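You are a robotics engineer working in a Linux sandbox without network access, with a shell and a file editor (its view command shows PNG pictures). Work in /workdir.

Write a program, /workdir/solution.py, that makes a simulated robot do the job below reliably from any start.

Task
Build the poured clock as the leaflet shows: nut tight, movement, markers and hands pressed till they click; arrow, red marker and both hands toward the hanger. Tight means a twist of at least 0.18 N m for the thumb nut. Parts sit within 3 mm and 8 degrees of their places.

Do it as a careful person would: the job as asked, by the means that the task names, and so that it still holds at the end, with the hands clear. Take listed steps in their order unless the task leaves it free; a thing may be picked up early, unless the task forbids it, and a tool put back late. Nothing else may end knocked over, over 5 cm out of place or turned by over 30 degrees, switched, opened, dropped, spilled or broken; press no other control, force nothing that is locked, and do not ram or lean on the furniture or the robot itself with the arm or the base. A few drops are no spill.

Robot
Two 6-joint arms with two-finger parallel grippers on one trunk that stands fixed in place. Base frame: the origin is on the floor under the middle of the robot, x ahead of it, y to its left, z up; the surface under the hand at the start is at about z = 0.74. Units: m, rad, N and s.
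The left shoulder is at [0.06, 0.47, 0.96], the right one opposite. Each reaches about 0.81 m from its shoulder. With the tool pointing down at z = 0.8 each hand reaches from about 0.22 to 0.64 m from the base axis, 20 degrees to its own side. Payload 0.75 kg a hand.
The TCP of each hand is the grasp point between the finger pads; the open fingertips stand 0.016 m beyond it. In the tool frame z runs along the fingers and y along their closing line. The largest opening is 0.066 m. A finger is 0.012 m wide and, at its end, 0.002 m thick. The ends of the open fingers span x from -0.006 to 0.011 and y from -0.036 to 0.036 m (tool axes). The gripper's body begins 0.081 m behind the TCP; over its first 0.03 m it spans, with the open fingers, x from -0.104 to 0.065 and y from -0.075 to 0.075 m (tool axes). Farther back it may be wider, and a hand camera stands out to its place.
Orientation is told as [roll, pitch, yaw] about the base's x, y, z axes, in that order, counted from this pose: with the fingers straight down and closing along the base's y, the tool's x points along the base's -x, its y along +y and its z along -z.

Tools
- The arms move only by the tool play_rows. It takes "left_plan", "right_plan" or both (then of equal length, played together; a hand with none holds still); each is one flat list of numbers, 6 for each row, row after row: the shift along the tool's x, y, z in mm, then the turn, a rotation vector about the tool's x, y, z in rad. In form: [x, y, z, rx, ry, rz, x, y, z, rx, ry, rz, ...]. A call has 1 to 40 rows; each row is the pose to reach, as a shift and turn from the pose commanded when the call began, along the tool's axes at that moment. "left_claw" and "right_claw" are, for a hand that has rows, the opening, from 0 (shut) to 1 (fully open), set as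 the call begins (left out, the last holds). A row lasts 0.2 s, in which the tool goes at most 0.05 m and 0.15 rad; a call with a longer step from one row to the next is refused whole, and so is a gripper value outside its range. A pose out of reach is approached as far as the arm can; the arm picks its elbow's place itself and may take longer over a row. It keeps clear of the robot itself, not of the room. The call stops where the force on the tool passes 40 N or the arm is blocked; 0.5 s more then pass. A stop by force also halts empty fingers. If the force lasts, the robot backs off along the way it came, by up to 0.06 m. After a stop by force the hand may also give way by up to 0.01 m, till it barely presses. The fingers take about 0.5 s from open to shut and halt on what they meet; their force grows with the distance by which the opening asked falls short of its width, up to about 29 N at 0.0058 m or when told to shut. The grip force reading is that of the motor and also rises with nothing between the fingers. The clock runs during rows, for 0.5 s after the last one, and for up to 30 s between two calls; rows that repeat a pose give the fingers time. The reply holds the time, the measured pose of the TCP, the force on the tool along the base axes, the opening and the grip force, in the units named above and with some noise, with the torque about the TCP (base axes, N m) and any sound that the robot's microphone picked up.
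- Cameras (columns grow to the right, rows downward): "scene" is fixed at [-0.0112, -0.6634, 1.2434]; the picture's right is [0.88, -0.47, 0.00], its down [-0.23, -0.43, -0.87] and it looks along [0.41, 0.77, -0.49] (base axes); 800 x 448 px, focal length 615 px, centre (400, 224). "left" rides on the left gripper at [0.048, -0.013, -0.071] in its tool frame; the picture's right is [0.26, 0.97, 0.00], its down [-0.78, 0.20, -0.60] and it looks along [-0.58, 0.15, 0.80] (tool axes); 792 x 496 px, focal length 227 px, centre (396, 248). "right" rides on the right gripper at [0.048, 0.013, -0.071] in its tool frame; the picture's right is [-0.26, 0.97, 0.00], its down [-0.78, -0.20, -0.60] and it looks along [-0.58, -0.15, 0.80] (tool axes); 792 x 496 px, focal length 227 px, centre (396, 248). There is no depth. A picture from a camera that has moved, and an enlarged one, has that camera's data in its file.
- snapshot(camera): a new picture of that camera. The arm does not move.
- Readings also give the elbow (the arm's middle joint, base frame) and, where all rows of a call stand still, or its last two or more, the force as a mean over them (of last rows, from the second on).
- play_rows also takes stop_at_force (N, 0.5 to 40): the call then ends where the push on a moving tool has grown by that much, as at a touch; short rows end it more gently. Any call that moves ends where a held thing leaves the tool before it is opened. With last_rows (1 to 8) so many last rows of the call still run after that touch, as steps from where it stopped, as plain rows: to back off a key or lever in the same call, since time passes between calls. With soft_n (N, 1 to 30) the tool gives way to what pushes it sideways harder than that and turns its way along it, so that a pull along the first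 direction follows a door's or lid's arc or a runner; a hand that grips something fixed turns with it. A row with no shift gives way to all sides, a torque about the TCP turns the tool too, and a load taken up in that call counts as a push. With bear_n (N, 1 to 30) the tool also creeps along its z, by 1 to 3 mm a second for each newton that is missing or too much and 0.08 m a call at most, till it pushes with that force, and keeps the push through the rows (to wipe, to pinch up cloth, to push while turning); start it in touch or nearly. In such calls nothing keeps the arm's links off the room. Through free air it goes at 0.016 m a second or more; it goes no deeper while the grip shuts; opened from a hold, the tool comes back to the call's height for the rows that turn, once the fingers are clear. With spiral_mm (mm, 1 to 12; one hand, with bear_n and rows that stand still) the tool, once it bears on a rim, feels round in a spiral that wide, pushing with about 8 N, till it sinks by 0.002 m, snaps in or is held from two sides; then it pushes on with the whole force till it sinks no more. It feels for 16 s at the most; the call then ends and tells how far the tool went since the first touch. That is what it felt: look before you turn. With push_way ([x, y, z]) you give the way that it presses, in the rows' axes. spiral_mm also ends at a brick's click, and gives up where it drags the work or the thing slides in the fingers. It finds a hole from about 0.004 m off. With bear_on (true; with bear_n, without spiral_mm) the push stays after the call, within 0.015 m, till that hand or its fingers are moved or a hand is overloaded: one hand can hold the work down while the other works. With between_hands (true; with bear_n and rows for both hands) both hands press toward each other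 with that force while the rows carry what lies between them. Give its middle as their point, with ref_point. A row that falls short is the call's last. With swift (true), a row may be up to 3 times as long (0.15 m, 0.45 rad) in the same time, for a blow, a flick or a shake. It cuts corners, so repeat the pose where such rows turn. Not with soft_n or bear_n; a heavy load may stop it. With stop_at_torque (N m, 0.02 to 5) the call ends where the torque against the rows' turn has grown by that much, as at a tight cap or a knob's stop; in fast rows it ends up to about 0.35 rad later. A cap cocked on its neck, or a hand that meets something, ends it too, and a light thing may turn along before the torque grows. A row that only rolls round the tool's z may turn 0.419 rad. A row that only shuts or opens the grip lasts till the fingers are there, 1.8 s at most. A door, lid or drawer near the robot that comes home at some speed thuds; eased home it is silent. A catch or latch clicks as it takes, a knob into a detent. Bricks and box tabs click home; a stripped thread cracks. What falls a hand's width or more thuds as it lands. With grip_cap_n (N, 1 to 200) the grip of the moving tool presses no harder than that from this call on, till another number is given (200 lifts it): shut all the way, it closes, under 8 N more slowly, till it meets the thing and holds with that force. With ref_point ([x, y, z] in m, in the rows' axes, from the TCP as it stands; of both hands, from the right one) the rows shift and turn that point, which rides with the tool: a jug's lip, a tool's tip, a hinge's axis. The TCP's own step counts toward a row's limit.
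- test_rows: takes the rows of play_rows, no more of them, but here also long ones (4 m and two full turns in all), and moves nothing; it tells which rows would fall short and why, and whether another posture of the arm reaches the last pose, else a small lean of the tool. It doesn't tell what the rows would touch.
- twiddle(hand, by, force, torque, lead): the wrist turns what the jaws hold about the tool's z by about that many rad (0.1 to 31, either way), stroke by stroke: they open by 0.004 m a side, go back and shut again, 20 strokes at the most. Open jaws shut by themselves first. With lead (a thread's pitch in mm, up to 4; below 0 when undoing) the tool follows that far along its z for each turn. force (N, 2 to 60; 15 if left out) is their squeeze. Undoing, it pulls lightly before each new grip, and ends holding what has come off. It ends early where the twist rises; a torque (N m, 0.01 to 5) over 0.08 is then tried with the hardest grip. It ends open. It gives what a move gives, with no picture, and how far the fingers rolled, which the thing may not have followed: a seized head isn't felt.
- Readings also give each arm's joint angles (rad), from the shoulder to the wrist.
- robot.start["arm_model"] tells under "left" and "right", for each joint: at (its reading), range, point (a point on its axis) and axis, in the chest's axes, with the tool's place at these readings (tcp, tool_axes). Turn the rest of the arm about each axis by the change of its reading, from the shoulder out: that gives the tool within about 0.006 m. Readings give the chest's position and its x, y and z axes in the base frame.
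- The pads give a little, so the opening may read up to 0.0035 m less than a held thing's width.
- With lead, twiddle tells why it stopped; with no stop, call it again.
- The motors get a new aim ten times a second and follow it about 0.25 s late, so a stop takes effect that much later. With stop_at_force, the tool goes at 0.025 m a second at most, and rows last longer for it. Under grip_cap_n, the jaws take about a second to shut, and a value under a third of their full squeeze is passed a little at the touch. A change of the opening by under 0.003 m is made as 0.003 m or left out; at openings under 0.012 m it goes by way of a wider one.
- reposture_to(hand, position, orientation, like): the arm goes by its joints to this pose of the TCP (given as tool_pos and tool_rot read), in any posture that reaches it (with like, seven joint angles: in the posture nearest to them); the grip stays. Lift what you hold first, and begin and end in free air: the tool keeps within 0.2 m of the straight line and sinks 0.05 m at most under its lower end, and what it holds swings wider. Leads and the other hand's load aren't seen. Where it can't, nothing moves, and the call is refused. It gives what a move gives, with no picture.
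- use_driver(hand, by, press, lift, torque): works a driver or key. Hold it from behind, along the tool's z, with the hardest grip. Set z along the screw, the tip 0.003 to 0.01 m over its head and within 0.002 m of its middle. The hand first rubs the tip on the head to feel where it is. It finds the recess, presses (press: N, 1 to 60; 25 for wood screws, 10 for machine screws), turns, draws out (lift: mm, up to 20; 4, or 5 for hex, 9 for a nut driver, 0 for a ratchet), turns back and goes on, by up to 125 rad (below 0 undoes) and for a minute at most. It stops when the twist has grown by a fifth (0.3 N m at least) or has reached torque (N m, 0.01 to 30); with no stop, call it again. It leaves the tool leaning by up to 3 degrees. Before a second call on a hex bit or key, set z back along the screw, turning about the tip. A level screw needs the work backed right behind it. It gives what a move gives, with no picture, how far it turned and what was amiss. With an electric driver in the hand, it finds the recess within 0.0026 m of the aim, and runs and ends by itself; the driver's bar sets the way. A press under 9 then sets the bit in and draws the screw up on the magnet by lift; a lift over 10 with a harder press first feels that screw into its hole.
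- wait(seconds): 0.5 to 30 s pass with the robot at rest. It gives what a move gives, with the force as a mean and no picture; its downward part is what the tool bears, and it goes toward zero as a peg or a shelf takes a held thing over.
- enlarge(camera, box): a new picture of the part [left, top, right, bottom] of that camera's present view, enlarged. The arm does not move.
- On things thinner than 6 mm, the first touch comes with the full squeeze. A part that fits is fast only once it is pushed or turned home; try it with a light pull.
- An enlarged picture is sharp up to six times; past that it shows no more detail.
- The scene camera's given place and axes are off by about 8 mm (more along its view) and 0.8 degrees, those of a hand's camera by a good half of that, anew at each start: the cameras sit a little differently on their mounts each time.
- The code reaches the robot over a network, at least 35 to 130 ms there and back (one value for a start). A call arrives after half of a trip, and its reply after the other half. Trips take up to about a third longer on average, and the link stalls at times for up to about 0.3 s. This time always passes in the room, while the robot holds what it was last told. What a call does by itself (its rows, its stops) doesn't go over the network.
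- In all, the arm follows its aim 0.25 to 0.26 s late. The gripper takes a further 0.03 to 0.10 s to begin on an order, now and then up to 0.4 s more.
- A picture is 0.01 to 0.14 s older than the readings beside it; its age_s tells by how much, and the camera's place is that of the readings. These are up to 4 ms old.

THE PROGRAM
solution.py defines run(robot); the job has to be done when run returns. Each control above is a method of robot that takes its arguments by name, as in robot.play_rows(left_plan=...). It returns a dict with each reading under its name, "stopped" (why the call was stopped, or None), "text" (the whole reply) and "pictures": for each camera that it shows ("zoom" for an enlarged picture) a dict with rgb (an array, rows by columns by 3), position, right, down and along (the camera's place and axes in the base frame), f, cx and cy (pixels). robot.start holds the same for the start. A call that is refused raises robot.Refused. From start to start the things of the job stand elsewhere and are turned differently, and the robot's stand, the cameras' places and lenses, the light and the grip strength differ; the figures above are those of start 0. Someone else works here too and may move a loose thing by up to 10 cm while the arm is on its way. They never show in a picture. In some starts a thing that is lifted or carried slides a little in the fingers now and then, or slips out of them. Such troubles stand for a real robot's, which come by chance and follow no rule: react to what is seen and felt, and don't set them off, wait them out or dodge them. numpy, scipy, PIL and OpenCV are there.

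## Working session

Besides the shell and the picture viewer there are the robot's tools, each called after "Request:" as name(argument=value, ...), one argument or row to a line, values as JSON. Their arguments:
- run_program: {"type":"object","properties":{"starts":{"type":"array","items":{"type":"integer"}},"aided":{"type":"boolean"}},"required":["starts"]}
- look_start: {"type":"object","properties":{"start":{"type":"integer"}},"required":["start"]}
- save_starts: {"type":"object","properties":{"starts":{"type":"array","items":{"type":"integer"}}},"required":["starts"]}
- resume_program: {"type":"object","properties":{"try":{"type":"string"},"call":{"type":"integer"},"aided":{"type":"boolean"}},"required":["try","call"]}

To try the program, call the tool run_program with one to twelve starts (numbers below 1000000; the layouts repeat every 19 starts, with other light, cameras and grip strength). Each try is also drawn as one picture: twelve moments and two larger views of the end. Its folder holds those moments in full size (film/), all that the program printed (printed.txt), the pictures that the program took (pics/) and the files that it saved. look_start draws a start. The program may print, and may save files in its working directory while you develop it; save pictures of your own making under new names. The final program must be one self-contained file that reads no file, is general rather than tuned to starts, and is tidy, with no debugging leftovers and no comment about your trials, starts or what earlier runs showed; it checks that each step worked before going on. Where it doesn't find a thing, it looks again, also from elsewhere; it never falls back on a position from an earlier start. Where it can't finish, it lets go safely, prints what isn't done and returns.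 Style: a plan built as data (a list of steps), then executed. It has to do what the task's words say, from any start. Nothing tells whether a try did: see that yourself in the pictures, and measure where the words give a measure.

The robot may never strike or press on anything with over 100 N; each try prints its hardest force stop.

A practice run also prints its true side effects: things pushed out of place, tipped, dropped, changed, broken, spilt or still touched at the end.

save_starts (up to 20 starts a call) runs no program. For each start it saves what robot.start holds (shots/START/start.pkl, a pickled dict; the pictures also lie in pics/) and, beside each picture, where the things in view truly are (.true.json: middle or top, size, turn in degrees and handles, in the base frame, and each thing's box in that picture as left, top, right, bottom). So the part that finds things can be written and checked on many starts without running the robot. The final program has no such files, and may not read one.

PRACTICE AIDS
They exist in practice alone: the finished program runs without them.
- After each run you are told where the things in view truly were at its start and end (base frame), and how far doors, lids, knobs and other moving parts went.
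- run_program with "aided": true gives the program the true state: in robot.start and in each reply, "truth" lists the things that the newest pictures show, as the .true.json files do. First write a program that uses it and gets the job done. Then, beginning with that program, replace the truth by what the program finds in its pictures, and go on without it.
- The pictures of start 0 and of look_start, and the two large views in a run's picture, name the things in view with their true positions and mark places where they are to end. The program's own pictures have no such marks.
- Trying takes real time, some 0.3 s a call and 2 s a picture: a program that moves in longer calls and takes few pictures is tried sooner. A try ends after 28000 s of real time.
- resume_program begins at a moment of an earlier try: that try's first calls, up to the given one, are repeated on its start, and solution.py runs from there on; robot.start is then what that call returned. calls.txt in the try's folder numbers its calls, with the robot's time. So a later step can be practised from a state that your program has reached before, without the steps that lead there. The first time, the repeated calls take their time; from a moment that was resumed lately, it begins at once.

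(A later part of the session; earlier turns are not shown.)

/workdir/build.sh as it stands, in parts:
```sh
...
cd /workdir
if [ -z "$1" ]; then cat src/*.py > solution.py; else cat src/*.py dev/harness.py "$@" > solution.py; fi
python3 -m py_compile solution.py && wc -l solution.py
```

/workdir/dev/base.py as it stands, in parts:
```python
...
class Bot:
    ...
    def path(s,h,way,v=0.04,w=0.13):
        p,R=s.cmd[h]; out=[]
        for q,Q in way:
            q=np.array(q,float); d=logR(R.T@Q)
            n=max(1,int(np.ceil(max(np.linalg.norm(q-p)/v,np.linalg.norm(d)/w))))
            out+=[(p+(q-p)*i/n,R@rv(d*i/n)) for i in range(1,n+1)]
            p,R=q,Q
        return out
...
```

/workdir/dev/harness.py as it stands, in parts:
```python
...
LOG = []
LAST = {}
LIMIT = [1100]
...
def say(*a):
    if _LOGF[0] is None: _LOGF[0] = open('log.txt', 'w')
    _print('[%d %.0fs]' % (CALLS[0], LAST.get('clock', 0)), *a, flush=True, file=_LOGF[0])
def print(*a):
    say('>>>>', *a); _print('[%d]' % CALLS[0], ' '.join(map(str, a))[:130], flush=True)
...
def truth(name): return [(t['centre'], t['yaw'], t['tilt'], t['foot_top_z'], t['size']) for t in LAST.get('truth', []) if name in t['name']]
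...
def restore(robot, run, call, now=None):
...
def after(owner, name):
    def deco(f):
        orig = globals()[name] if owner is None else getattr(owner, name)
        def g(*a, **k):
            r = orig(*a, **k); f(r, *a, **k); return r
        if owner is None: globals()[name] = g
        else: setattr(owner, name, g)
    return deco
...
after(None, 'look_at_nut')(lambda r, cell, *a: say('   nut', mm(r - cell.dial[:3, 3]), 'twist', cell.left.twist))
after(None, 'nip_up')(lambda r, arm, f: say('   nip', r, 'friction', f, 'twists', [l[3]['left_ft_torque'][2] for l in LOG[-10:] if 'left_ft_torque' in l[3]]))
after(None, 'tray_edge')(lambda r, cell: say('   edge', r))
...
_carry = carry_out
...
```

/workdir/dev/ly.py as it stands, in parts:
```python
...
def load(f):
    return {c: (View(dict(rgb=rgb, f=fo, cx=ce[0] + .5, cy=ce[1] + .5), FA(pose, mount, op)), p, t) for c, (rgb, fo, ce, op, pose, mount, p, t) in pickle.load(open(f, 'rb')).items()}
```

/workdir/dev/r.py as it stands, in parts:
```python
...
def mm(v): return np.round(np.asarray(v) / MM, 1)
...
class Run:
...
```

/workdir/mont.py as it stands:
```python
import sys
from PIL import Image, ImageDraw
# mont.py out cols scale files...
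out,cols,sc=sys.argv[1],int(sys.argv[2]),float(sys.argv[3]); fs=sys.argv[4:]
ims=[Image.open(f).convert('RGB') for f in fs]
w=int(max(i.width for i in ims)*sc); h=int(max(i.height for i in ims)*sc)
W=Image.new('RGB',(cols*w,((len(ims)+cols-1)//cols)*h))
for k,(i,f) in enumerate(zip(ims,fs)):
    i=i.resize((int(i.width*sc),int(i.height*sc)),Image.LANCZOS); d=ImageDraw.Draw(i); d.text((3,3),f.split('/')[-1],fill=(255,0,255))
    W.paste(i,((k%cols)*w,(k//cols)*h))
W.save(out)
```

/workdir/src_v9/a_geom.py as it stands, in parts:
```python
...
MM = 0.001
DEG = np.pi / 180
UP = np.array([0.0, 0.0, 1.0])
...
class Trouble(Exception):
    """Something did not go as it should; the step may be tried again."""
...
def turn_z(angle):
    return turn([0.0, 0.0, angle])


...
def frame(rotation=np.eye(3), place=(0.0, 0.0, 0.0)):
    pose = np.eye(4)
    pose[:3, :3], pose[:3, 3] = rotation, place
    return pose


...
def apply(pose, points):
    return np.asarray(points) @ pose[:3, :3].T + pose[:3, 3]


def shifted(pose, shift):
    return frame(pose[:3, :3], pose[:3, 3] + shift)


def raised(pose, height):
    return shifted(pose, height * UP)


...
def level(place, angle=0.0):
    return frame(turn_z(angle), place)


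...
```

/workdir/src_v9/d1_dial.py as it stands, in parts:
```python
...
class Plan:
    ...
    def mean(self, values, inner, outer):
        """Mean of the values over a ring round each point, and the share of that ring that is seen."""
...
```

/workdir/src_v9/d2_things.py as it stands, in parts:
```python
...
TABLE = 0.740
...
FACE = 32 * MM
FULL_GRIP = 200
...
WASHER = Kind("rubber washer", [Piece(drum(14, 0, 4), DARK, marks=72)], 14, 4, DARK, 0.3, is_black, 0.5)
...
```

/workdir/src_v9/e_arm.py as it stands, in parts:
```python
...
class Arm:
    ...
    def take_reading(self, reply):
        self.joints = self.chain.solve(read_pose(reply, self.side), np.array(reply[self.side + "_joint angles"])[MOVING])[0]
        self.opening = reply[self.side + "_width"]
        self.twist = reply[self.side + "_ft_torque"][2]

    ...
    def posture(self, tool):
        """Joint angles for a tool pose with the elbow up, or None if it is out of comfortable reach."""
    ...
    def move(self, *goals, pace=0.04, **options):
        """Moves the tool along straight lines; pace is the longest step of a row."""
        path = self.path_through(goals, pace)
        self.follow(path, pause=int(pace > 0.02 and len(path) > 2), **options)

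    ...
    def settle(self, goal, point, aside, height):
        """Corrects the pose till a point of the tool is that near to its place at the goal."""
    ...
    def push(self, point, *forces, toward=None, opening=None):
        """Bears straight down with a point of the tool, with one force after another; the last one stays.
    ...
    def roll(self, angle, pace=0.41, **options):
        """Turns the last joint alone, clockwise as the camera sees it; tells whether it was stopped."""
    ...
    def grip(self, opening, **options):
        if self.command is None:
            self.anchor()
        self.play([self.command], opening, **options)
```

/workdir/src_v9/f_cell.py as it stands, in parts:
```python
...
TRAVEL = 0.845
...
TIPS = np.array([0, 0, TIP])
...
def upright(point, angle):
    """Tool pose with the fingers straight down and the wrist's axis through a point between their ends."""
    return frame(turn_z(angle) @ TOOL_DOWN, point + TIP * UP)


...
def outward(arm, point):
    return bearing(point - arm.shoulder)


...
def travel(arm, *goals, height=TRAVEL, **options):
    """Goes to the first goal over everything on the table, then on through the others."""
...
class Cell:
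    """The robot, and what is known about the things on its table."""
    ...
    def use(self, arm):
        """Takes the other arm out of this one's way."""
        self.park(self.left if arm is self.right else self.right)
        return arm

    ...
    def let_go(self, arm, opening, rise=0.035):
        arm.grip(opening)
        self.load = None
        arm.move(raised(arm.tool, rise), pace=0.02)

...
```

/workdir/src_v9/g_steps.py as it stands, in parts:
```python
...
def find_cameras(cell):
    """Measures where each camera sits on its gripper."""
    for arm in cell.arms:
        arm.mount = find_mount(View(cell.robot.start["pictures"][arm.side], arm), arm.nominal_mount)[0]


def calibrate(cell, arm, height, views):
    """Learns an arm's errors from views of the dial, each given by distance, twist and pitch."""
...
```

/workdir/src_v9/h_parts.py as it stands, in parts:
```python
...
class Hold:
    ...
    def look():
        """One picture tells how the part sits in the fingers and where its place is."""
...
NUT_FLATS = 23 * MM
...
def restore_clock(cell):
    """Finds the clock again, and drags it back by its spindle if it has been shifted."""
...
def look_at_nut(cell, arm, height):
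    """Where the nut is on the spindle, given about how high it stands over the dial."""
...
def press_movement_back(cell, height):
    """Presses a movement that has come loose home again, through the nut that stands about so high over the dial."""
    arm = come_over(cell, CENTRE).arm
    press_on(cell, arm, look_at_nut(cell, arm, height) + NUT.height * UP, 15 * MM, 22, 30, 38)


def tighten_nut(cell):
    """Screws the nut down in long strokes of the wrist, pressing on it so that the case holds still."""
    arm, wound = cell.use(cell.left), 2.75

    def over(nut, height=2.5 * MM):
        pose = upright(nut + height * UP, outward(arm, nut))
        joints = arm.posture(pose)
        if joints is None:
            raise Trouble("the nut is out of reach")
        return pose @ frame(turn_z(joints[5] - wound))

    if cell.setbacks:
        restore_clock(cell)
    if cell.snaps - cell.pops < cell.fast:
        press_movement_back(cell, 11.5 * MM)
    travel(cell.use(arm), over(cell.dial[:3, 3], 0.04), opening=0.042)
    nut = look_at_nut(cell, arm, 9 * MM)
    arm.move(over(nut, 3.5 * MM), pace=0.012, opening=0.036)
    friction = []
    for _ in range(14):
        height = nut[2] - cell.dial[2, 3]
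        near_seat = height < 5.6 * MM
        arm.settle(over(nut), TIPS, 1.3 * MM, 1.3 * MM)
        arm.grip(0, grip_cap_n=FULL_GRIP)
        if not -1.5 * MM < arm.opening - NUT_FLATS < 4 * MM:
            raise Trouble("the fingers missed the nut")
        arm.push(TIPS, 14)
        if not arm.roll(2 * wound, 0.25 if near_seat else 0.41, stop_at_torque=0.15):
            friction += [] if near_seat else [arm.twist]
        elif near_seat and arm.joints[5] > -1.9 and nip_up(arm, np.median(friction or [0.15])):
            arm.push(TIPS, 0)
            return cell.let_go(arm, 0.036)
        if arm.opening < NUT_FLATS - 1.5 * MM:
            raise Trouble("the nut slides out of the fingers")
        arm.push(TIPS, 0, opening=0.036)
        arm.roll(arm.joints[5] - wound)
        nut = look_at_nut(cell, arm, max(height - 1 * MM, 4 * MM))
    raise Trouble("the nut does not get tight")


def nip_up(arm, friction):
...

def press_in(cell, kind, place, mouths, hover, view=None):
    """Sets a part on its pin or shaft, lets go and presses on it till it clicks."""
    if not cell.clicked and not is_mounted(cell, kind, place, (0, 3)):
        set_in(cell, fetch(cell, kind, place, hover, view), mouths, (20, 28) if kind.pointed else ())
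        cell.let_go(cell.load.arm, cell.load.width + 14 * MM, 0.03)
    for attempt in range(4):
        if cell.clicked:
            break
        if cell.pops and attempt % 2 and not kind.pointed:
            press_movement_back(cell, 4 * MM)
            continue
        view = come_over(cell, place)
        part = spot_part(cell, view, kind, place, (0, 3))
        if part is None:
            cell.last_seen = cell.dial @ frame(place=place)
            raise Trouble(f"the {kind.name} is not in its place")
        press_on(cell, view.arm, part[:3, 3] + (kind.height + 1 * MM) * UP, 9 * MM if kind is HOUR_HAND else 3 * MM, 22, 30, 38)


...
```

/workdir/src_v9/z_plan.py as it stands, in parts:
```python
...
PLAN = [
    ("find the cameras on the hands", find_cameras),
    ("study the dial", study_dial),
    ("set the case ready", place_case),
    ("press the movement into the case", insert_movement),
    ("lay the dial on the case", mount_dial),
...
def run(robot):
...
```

```bash
cd /workdir
cat dev/r.py; cat > dev/nips.py <<'E'
import sys
exec(open('/workdir/dev/r.py').read())
for d in sorted(glob.glob('/workdir/runs/059_*') + glob.glob('/workdir/runs/060_*')):
    name = os.path.basename(d); R = Run(name)
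    text = open(d + '/log.txt').read().split('\n')
    s8 = [int(l[1:].split()[0]) for l in text if 'STEP 8 ' in l]; s9 = [int(l[1:].split()[0]) for l in text if 'STEP 9 ' in l]
    if not s9: continue
    cell = R.cell(s9[0]); arm = cell.left; out = []
    for n, what, a, r in R.log:
        p = a.get('left_plan')
        if s8[0] < n <= s9[0] and p and (a.get('stop_at_torque') and r['stopped'] or len(p) == 6 and abs(p[5] - 0.1) < 1e-9):
            arm.take_reading(r)
            out.append('%s%.1f/%.1f/%.2f' % ('|' if a.get('stop_at_torque') else '', (apply(arm.tool, TIPS)[2] - cell.dial[2, 3]) / MM, arm.opening / MM, arm.twist))
    fr = [l.split('friction')[1].split()[0][:4] for l in text if ' nip ' in l]
    print(name[4:], 'fr', fr[-1:], ' '.join(out))
E
python3 dev/nips.py 2>&1 | cut -c1-330
```

```text
# offline replay: R = Run('037_start48'); cell = R.cell(step); view = R.view(call)
import glob, json, sys, time, re, pickle
from PIL import Image
exec(''.join(open(f).read() for f in sorted(glob.glob('/workdir/src/*.py'))))
np.set_printoptions(precision=4, suppress=True, linewidth=170)
def mm(v): return np.round(np.asarray(v) / MM, 1)
def pp(p): return '%s h%.1f t%.1f' % (mm(p[:3, 3]), heading(p) / DEG, tilt(p) / DEG)
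class _U(pickle.Unpickler):
    def persistent_load(s, i):
        if i in ('robot', 'link'): return None
        if i == 'sift': return cv2.SIFT_create(1500)
        if i[:2] == 'k:': return next(k for k in KINDS if k.name == i[2:])
        return globals()[i[2:]]
class Run:
    def __init__(s, name):
        s.dir = '/workdir/runs/' + name; s.log = pickle.load(open(s.dir + '/log.pkl', 'rb')); s.text = open(s.dir + '/log.txt').read()
        pics = [p for p in sorted(glob.glob(s.dir + '/pics/*.png'), key=lambda p: int(p.split('/')[-1].split('_')[0])) if '/000_' not in p]
        calls = [l for l in s.log if l[1] in ('snapshot', 'enlarge')]
        assert len(pics) == len(calls), (len(pics), len(calls))
        s.pics = {l[0]: (p, l[2]['camera']) for l, p in zip(calls, pics)}
        s.steps = {int(k): int(n) for n, k in re.findall(r'\[(\d+) \d+s\] ==== STEP (\d+)', s.text)}
    def cell(s, call):
        ck = max(f for f in glob.glob(s.dir + '/ck_*.pkl') if int(f[-8:-4]) < call)
        return _U(open(ck, 'rb')).load()[0]
    def view(s, call, cell=None):
        s.c = cell = cell or s.cell(call); f, side = s.pics[call]; arm = getattr(cell, side)
        arm.take_reading([l for l in s.log if l[0] < call and side + '_tool_pos' in l[3]][-1][3])
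        j = json.load(open(f[:-4] + '.json')); j['rgb'] = np.array(Image.open(f).convert('RGB'))
        return View(j, arm)
def draw(view, items, name):
    im = view.rgb.copy()
    for shape, local in items:
        P, N, _ = marks_of(view, shape, local, ())
        for u in view.pixels(apply(local, P)): cv2.circle(im, (int(u[0] * 8), int(u[1] * 8)), 7, (255, 0, 255), -1, cv2.LINE_AA, 3)
    cv2.imwrite(name, im[..., ::-1])
Traceback (most recent call last):
  File "/workdir/dev/nips.py", line 4, in <module>
    name = os.path.basename(d); R = Run(name)
           ^^
NameError: name 'os' is not defined. Did you forget to import 'os'?
```

```bash
cd /workdir && sed -i '1s/.*/import sys, os/' dev/nips.py && echo 'tip height over dial / width / twist; | = stopped stroke' && python3 dev/nips.py 2>&1 | cut -c1-260
```

```text
tip height over dial / width / twist; | = stopped stroke
start103 fr ['0.03'] |5.1/23.4/-0.31 |4.6/23.4/-0.05 4.2/23.4/0.26 4.1/23.4/0.19 3.9/23.4/0.39
start88 fr ['0.11'] |5.9/23.0/-0.28 |4.8/23.0/-0.25 4.8/23.0/0.38 4.8/23.0/0.41 4.8/23.0/0.40
start89 fr ['0.15'] |7.5/23.2/-0.32 |5.1/0.0/-0.08 |3.0/24.3/-0.17 2.7/24.3/0.36 2.7/24.3/0.36 2.8/24.3/0.35 2.8/24.3/0.41 2.8/24.3/0.47 2.7/24.3/0.47
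start90 fr ['0.13'] |4.6/23.0/-0.31 |4.6/23.0/-0.19 4.5/23.0/0.36 4.4/23.0/0.39 4.4/23.0/0.44 4.4/23.0/0.47
start91 fr ['0.07'] |4.2/23.3/-0.18 |3.8/24.8/-0.22 3.7/24.8/0.27 3.9/24.6/0.25 3.9/23.9/0.31 4.1/23.1/0.29 4.0/23.1/0.40 4.0/23.1/0.32
start92 fr ['0.11'] |4.9/23.0/-0.26 |3.4/23.0/-0.30 3.3/23.0/0.38 3.6/23.0/0.39 3.6/23.0/0.44
start93 fr ['0.14'] |1.8/23.1/-0.23 |1.7/23.0/-0.33 1.3/23.0/0.38 1.3/23.0/0.36 1.3/23.0/0.38 1.2/23.0/0.42 1.6/23.1/0.46
start94 fr ['0.08'] |5.1/23.0/-0.26 |4.1/23.0/-0.24 3.8/23.0/0.33 3.8/23.0/0.42
start95 fr ['0.14'] |2.9/23.0/-0.30 |1.8/23.0/-0.28 1.5/23.2/0.42 1.5/23.2/0.41 1.5/23.2/0.47
start96 fr ['0.11'] |5.8/23.2/-0.21 |4.0/23.2/-0.21 3.8/22.9/0.36 3.8/22.9/0.42 3.8/23.2/0.44
start97 fr ['0.11'] |5.2/22.9/-0.27 |4.7/22.9/-0.24 4.3/22.9/0.33 4.3/22.9/0.36 4.3/22.9/0.37 4.1/22.9/0.43
start98 fr ['0.08'] |4.9/23.2/-0.12 4.4/23.2/0.31 4.3/23.2/0.34 4.1/23.2/0.39 4.0/23.2/0.38
start100 fr ['0.15'] |6.4/23.1/-0.32 |4.8/23.1/-0.05 3.9/20.6/0.00 |4.1/23.8/-0.07 4.1/23.8/0.31 4.2/23.8/0.40 4.1/23.8/0.40 4.1/23.8/0.37 3.9/23.8/0.64
start101 fr ['0.14'] |3.1/23.1/-0.21 2.4/23.1/0.42 2.0/23.1/0.36 2.0/23.1/0.44 2.0/23.1/0.43
start102 fr ['0.08'] |4.4/23.2/-0.35 |4.2/23.2/-0.26 4.0/23.2/0.50
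start104 fr ['0.14'] |4.6/23.2/-0.27 |3.9/23.2/-0.27 4.0/23.2/0.46 3.9/23.2/0.46
start106 fr ['0.11'] |4.8/23.1/-0.27 |4.2/23.1/-0.29 4.1/23.2/0.34 4.1/23.2/0.39 4.1/23.2/0.45
start107 fr ['0.09'] |4.8/23.1/-0.29 |4.4/23.1/-0.28 4.4/23.1/0.38 4.4/23.1/0.39
start108 fr ['0.13'] |3.8/23.1/-0.32 |3.6/24.9/-0.31 3.4/24.9/0.34 3.4/24.9/0.35 3.4/24.9/0.33 3.5/24.3/0.33 3.3/24.0/0.36 3.5/23.4/0.43 3.5/23.1/0.44
start109 fr ['0.14'] |5.8/23.1/-0.24 |4.1/23.1/-0.31 4.1/23.1/0.42 4.0/23.1/0.44 4.0/23.1/0.45
start110 fr ['0.08'] |4.4/23.2/-0.32 |3.9/23.2/-0.33 4.0/23.2/0.53
start122 fr ['0.09'] |5.2/23.2/-0.31 3.9/23.2/0.42 3.8/23.2/0.25 3.8/23.2/0.38 3.7/23.2/0.41
start99 fr ['0.09'] |4.3/23.0/-0.33 |4.2/24.0/-0.12 3.9/24.0/0.43
```

```bash
cd /workdir && python3 - <<'E'
p='src/h_parts.py'; s=open(p).read()
a=s.index('def tighten_nut(cell):'); b=s.index('def press_in(')
s=s[:a]+'''def tighten_nut(cell):
    """Screws the nut down in long strokes of the wrist and nips it up, pressing on it so that the case holds still."""
    arm, wound = cell.use(cell.left), 2.75

    def over(nut, height, roll):
        pose = upright(nut + height * UP, outward(arm, nut))
        joints = arm.posture(pose)
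        if joints is None:
            raise Trouble("the nut is out of reach")
        return pose @ frame(turn_z(joints[5] - roll))

    if cell.setbacks:
        restore_clock(cell)
    if cell.snaps - cell.pops < cell.fast:
        press_movement_back(cell, 11.5 * MM)
    travel(cell.use(arm), over(cell.dial[:3, 3], 0.04, wound), opening=0.042)
    nut = look_at_nut(cell, arm, 9 * MM)
    arm.move(over(nut, 3.5 * MM, wound), pace=0.012, opening=0.036)
    friction, seated = [], False
    for _ in range(20):
        height = nut[2] - cell.dial[2, 3]
        near_seat = height < 5.6 * MM
        arm.settle(over(nut, (5 if seated else 2.5) * MM, arm.joints[5]), TIPS, 1.3 * MM, (1 if seated else 1.3) * MM)
        arm.grip(0, grip_cap_n=FULL_GRIP)
        if not -1.5 * MM < arm.opening - NUT_FLATS < 4 * MM:
            raise Trouble("the fingers missed the nut")
        arm.push(TIPS, 14)
        if seated:
            if nip_up(arm, np.median(friction or [0.15]), cell.dial[2, 3] + WASHER.height):
                arm.push(TIPS, 0)
                return cell.let_go(arm, 0.036)
        elif arm.roll(2 * wound, 0.25 if near_seat else 0.41, stop_at_torque=0.15):
            seated = near_seat
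        elif not near_seat:
            friction.append(arm.twist)
        if arm.opening < NUT_FLATS - 1.5 * MM:
            raise Trouble("the nut slides out of the fingers")
        arm.push(TIPS, 0, opening=0.036)
        if not seated or arm.joints[5] < -1.5:
            arm.roll(arm.joints[5] - wound)
        nut = look_at_nut(cell, arm, max(height - 1 * MM, 4 * MM))
    raise Trouble("the nut does not get tight")


def nip_up(arm, friction, washer_top):
    """Turns the seated nut in small steps till the twist, less the wrist's friction, is well over what is asked.

    The twist counts only while the fingertips are clear of the washer, whose drag would pass for the nut's."""
    twists, narrowest = [0.0] * 5, arm.opening
    for _ in np.arange(-2.6, arm.joints[5], 0.1):
        arm.roll(0.1)
        if arm.opening < NUT_FLATS - 1.5 * MM or apply(arm.tool, TIPS)[2] < washer_top + 1.7 * MM:
            break
        twists.append(arm.twist - friction)
        narrowest = min(narrowest, arm.opening)
        slipping = arm.opening > narrowest + 0.7 * MM and max(twists) > 0.22
        if slipping or twists[-1] > 0.34 or np.mean(twists[-2:]) > 0.29 or np.mean(twists[-6:]) > 0.24:
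            return True
    return False


'''+s[b:]
open(p,'w').write(s)
p='dev/harness.py'; s=open(p).read()
a=s.index("after(None, 'nip_up')"); b=s.index('\n',a)
s=s[:a]+'''def _nip_log(r, arm, f, top):
    out, now = [], dict(LAST['reply'])
    for n, what, a, rep in reversed(LOG):
        if what != 'play_rows' or a.get('left_plan') != [0, 0, 0, 0, 0, 0.1]: break
        arm.take_reading(rep); out.insert(0, '%.1f/%.1f/%.2f' % ((apply(arm.tool, TIPS)[2] - top) / MM + 4, arm.opening / MM, arm.twist))
    arm.take_reading(now); say('   nip', r, 'friction %.2f' % f, ' '.join(out))
after(None, 'nip_up')(_nip_log)'''+s[b:]
s+='''

def probe_nut(cell):
    """practice only: does the nut still turn against the movement under a high grip?"""
    arm = cell.left
    def rel():
        arm.look(cell.dial[:3, 3], 0.055); n, m = truth('nut'), truth('movement')
        return (n[0][1] - m[0][1]) % 360 if n and m else np.nan, n and n[0][0][2]
    out = ['before %s' % (rel(),)]
    for _ in range(2):
        nut = look_at_nut(cell, arm, 4 * MM)
        goal = shifted(arm.tool, nut + 5 * MM * UP - apply(arm.tool, TIPS))
        arm.move(goal, pace=0.012, opening=0.036); arm.settle(goal, TIPS, 1 * MM, 1 * MM)
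        arm.grip(0, grip_cap_n=FULL_GRIP); arm.push(TIPS, 12); out.append('|')
        for _ in range(3):
            arm.roll(0.05); out.append('%.1f/%.1f/%.2f>%.0f' % ((apply(arm.tool, TIPS) - cell.dial[:3, 3])[2] / MM, arm.opening / MM, arm.twist, rel()[0]))
        arm.push(TIPS, 0, opening=0.036); arm.roll(-0.15); arm.move(raised(arm.tool, 0.02), pace=0.02)
    say('PROBE', ' '.join(out))

def fresh_cell(robot, start, dial, heading_deg):
    old = restore(robot, '060_start109', 206)
    class First: pass
    First.start = pickle.load(open('/workdir/shots/%d/start.pkl' % start, 'rb'))
    cell = Cell(First); find_cameras(cell); cell.robot = robot; LAST['cell'] = cell
    for arm in cell.arms: arm.take_reading(robot.start)
    cell.pattern, cell.dial = old.pattern, level([*dial, TABLE + FACE], heading_deg * DEG)
    cell.work = cell.case = cell.dial
    for arm in cell.arms:
        if apply(arm.tool, TIPS)[2] < TRAVEL: arm.move(raised(arm.tool, 0.06), pace=0.02)
    calibrate(cell, cell.use(cell.left), TABLE + FACE, [(0.25, 0, 0), (0.2, 0, 0), (0.17, 0, 0.5), (0.17, 1.2, 0), (0.17, -1.2, 0)])
    return cell
'''
open(p,'w').write(s)
E
cat > dev/x.py <<'E'
def experiment(robot):
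    LIMIT[0] = 1400
    cell = fresh_cell(robot, 127, (0.331, -0.015), 28)
    cell.fast = cell.snaps = 1
    _carry(cell, *PLAN[8]); probe_nut(cell)
E
./build.sh dev/x.py
```

```text
2612 solution.py
```

Request:
resume_program(
  try="071_start127",
  call=257,
  aided=true,
)

```text
start 127: the program ran to its end; ended at 472 s after 88 calls; force stops 0; side effects: none; picture: runs/074_start127/film.png
truly, at the start (base frame, m): clock case middle [0.377, -0.021, 0.753], turned -107.0 degrees; poured dial middle [0.467, 0.319, 0.792], turned -84.0 degrees; rubber washer middle [0.436, -0.195, 0.754], turned 92.0 degrees; clock movement middle [0.309, 0.304, 0.771], turned -84.0 degrees; thumb nut middle [0.567, -0.21, 0.744], turned 38.0 degrees; twelve marker middle [0.286, -0.303, 0.75], turned 92.0 degrees; hour marker middle [0.338, -0.353, 0.75], turned 92.0 degrees; hour marker middle [0.281, -0.199, 0.75], turned 92.0 degrees; quarter marker middle [0.333, -0.249, 0.75], turned 92.0 degrees; hour marker middle [0.386, -0.298, 0.75], turned 92.0 degrees; hour marker middle [0.288, -0.355, 0.75], turned 92.0 degrees; quarter marker middle [0.381, -0.195, 0.75], turned 92.0 degrees; hour marker middle [0.283, -0.251, 0.75], turned 92.0 degrees; hour marker middle [0.336, -0.301, 0.75], turned 92.0 degrees; quarter marker middle [0.388, -0.35, 0.75], turned 92.0 degrees; hour marker middle [0.331, -0.197, 0.75], turned 92.0 degrees
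truly, at the end (base frame, m): clock case middle [0.356, -0.003, 0.753], turned -61.0 degrees; poured dial middle [0.334, -0.015, 0.77], turned -62.0 degrees; rubber washer middle [0.335, -0.015, 0.774], turned 4.0 degrees; clock movement middle [0.331, -0.017, 0.775], turned -61.0 degrees; thumb nut middle [0.335, -0.014, 0.78], turned 15.0 degrees; twelve marker middle [0.286, -0.303, 0.75], turned 92.0 degrees; hour marker middle [0.338, -0.353, 0.75], turned 92.0 degrees; hour marker middle [0.281, -0.199, 0.75], turned 92.0 degrees; quarter marker middle [0.333, -0.249, 0.75], turned 92.0 degrees; hour marker middle [0.386, -0.298, 0.75], turned 92.0 degrees; hour marker middle [0.288, -0.355, 0.75], turned 92.0 degrees; quarter marker middle [0.381, -0.195, 0.75], turned 92.0 degrees; hour marker middle [0.283, -0.251, 0.75], turned 92.0 degrees; hour marker middle [0.336, -0.301, 0.75], turned 92.0 degrees; quarter marker middle [0.388, -0.35, 0.75], turned 92.0 degrees; hour marker middle [0.331, -0.197, 0.75], turned 92.0 degrees
[233] tighten the thumb nut: the fingers missed the nut
[294] end; sim 472 real 198 s
```

```bash
cd /workdir && d=$(ls -d runs/07[2-9]_start127 | tail -1); echo $d; grep -v 'dial \[\|errors\|spot\|mount' $d/log.txt | cut -c1-330; cd runs/071_start125/pics; python3 ../../../mont.py ../../../pics/m125.png 5 0.38 134_zoom.png 143_zoom.png 148_zoom.png 151_zoom.png 159_zoom.png 161_zoom.png 171_zoom.png 185_zoom.png 187_zoom.png 210_zoom.png 231_zoom.png 241_zoom.png 259_zoom.png 283_zoom.png 302_zoom.png
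```

```text
runs/074_start127
[220 400s]    nut [0.9 0.1 4.9] twist -0.1
[227 409s]    nut [0.6 0.4 4.1] twist 0.02
[233 415s] >>>> tighten the thumb nut: the fingers missed the nut
[235 417s]    recovered
[239 427s]    nut [0.8 0.2 4.5] twist -0.03
[247 435s]    nut [0.7 0.1 4.5] twist -0.05
[256 443s]    nip True friction 0.15 9.6/23.4/0.43 8.3/24.2/0.48
[261 446s]    nut [0.7 0.1 4.6] twist -0.02
[277 458s]    nut [0.6 0.3 4.2] twist -0.02
[294 472s] PROBE before (78.0, 0.78) | 10.7/24.2/0.36>78 10.5/24.2/0.42>78 10.3/24.4/0.46>77 | 9.3/23.4/0.47>77 8.8/23.7/0.43>77 8.1/23.9/0.39>76
[294 472s] >>>> end; sim 472 real 198 s
```

View /workdir/pics/m125.png

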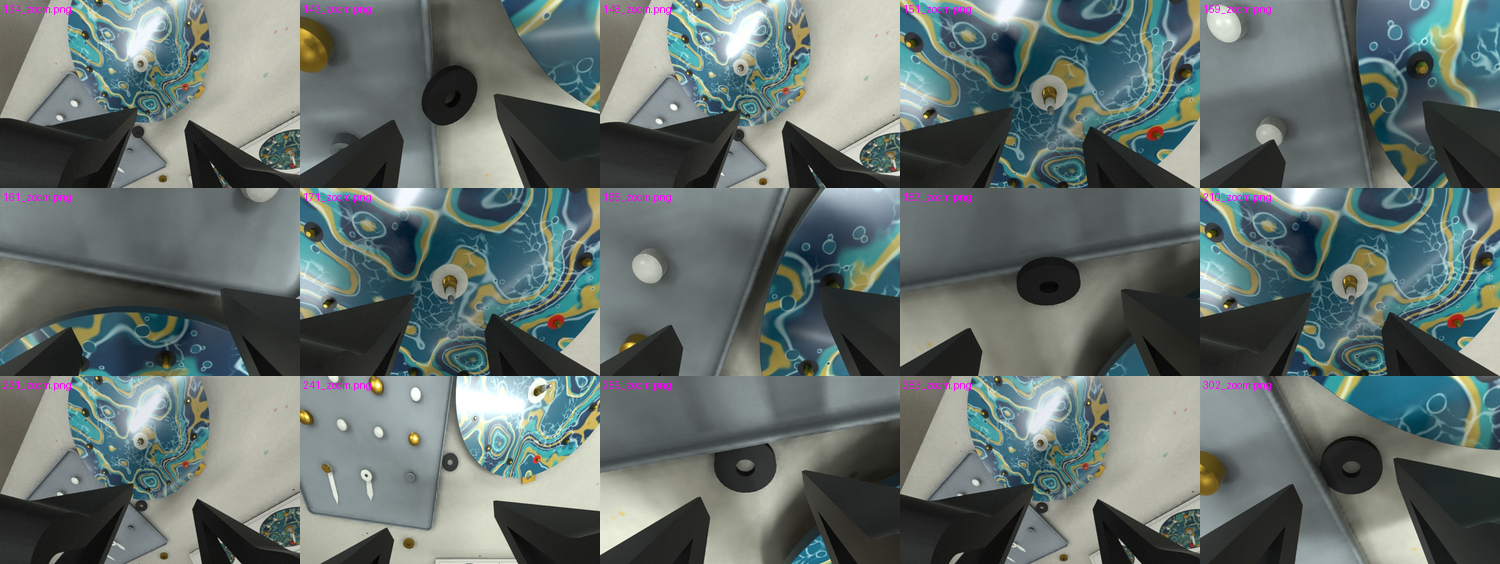

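```bash
cd /workdir && cat > dev/t.py <<'E'
exec(open('/workdir/dev/r.py').read())
for run, lo, hi in (('074_start127', 220, 234), ('074_start127', 246, 256), ('073_start127', 238, 248)):
    print(run)
    for n, what, a, r in pickle.load(open('/workdir/runs/%s/log.pkl' % run, 'rb')):
        if lo <= n <= hi and 'left_tool_pos' in r:
            p = a.get('left_plan') or []
            print(n, what[:4], len(p) // 6, np.round(p[-6:], 2), 'claw', a.get('left_claw') and round(a['left_claw'], 2), mm(r['left_tool_pos']), 'w%.1f' % (r['left_width'] / MM), r['left_force'], 'j%.2f' % r['left_joint angles'][6], (r['stopped'] or '')[:25])
E
python3 dev/t.py | cut -c1-175
```

```text
074_start127
221 play 3 [-0.4  -2.06 31.1   0.   -0.   -0.  ] claw 0.55 [330.1 -12.7 795.5] w36.1 [1.0, -2.0, 2.9] j2.75 
222 play 1 [0. 0. 0. 0. 0. 0.] claw 0.0 [330.3 -11.9 793.8] w23.7 [-3.2, 4.4, 3.4] j2.75 
223 play 1 [-7.01  5.58 19.81 -0.02 -0.04  0.01] claw None [330.4 -12.  793.4] w23.1 [-3.7, 6.7, 16.6] j2.75 
224 play 23 [0.  0.  0.  0.  0.  5.5] claw None [331.3 -13.1 792.2] w23.1 [-2.7, 4.1, -1.3] j1.02 stopped in row 8 (left ha
225 repo 0 [] claw None [331.2 -13.3 792.2] w23.1 [2.4, -4.4, -0.1] j1.03 
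226 play 1 [ 0.09 -0.2  -0.    0.    0.   -0.  ] claw 0.55 [331.4 -13.9 792.2] w36.1 [2.6, -5.7, -1.3] j1.03 
228 play 1 [ -1.01  -1.8  -13.31   0.01  -0.01   0.01] claw None [330.3 -12.7 795. ] w36.1 [1.3, -3.4, -4.2] j1.02 
229 play 1 [-0.93 -0.78 -0.66  0.   -0.01 -0.  ] claw None [331.5 -14.6 797.4] w36.1 [4.0, -6.5, -4.3] j1.02 
230 play 1 [ 4.05  6.65 19.18 -0.04  0.02  0.  ] claw None [331.3 -12.7 794.7] w36.1 [-3.4, 6.2, 1.5] j1.02 
231 play 1 [ -1.73  -4.66 -19.08   0.03  -0.01  -0.  ] claw None [330.  -11.2 795. ] w36.1 [1.8, -2.0, -3.8] j1.02 
232 play 1 [-1.29 -2.28 -1.09  0.01 -0.01  0.  ] claw None [331.7 -16.8 800.2] w36.1 [5.9, -10.3, -3.7] j1.02 
233 play 1 [0. 0. 0. 0. 0. 0.] claw 0.0 [332.3 -16.5 801.9] w3.9 [1.5, -2.9, -0.4] j1.02 
234 play 1 [0. 0. 0. 0. 0. 0.] claw 0.45 [332.5 -17.4 802.7] w29.9 [4.4, -9.3, -2.3] j1.02 
074_start127
246 play 1 [ 0.1  -0.01  0.   -0.    0.   -0.01] claw 0.55 [334.6 -16.6 791.7] w36.1 [3.3, -5.5, -1.1] j2.58 
248 play 1 [  1.95  -1.7  -14.37   0.01   0.01   0.  ] claw None [334.5 -14.7 795.3] w36.1 [2.0, -3.0, -4.2] j2.58 
249 play 1 [ 1.82  0.26 -0.88 -0.    0.01 -0.  ] claw None [333.7 -16.3 797.8] w36.1 [1.4, -1.0, -3.7] j2.58 
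250 play 1 [-5.75  2.01 19.23 -0.01 -0.03  0.  ] claw None [335.2 -18.1 797.3] w36.1 [-1.1, 1.9, 1.9] j2.58 
251 play 1 [-1.39  0.71 -0.34 -0.   -0.01  0.  ] claw None [333.7 -15.  795. ] w36.1 [-4.5, 8.2, 1.4] j2.58 
252 play 1 [  4.88  -3.65 -19.38   0.02   0.03   0.  ] claw None [336.  -16.  798.9] w36.1 [3.7, -7.0, -3.6] j2.58 
253 play 1 [0. 0. 0. 0. 0. 0.] claw 0.0 [335.  -16.2 799.1] w23.1 [4.4, -8.3, -0.7] j2.58 
254 play 1 [-13.78  10.84  38.4   -0.05  -0.07   0.  ] claw None [335.2 -16.3 798.6] w23.1 [-3.6, 5.1, 18.4] j2.58 
255 play 1 [0.  0.  0.  0.  0.  0.1] claw None [335.4 -15.8 796.8] w23.4 [-2.2, 4.2, 15.3] j2.50 
256 play 1 [0.  0.  0.  0.  0.  0.1] claw None [335.2 -16.6 795.5] w24.2 [2.7, -5.9, 12.8] j2.40 
073_start127
238 play 2 [ -1.14  -0.7  -25.89   0.01  -0.01   0.  ] claw None [328.8 -11.6 812.8] w35.6 [2.7, -3.9, -3.6] j0.56 
240 play 2 [-0.73  3.2  32.44 -0.01  0.02  0.  ] claw 0.55 [330.6 -13.6 796.2] w35.6 [-6.4, 10.1, 1.8] j0.56 
241 play 1 [ -0.37  -2.22 -16.85   0.01  -0.02   0.  ] claw None [331.  -12.5 797.9] w35.6 [4.6, -7.8, -2.9] j0.56 
242 play 1 [ 2.14 -0.53  9.62 -0.    0.01 -0.  ] claw None [332.1 -15.2 799.7] w35.6 [4.4, -7.1, -0.8] j0.56 
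243 play 1 [ 4.67  2.72 12.36 -0.01  0.03  0.  ] claw None [330.3 -13.4 795.3] w35.6 [1.1, -1.2, 2.5] j0.56 
244 play 1 [ -5.16  -1.71 -20.64   0.02  -0.03   0.  ] claw None [330.5 -12.  796. ] w35.6 [2.8, -6.9, -3.4] j0.56 
245 play 1 [-0.8  -1.99 -1.    0.01 -0.01 -0.  ] claw None [331.3 -15.9 800.2] w35.6 [7.1, -14.2, -2.7] j0.56 
246 play 1 [0. 0. 0. 0. 0. 0.] claw 0.0 [330.7 -15.1 802. ] w3.9 [0.8, -2.5, 0.0] j0.56 
247 play 1 [14.    8.82 36.45 -0.04  0.07 -0.  ] claw None [330.8 -15.1 801.9] w3.9 [-1.0, 2.7, 17.5] j0.56 
```

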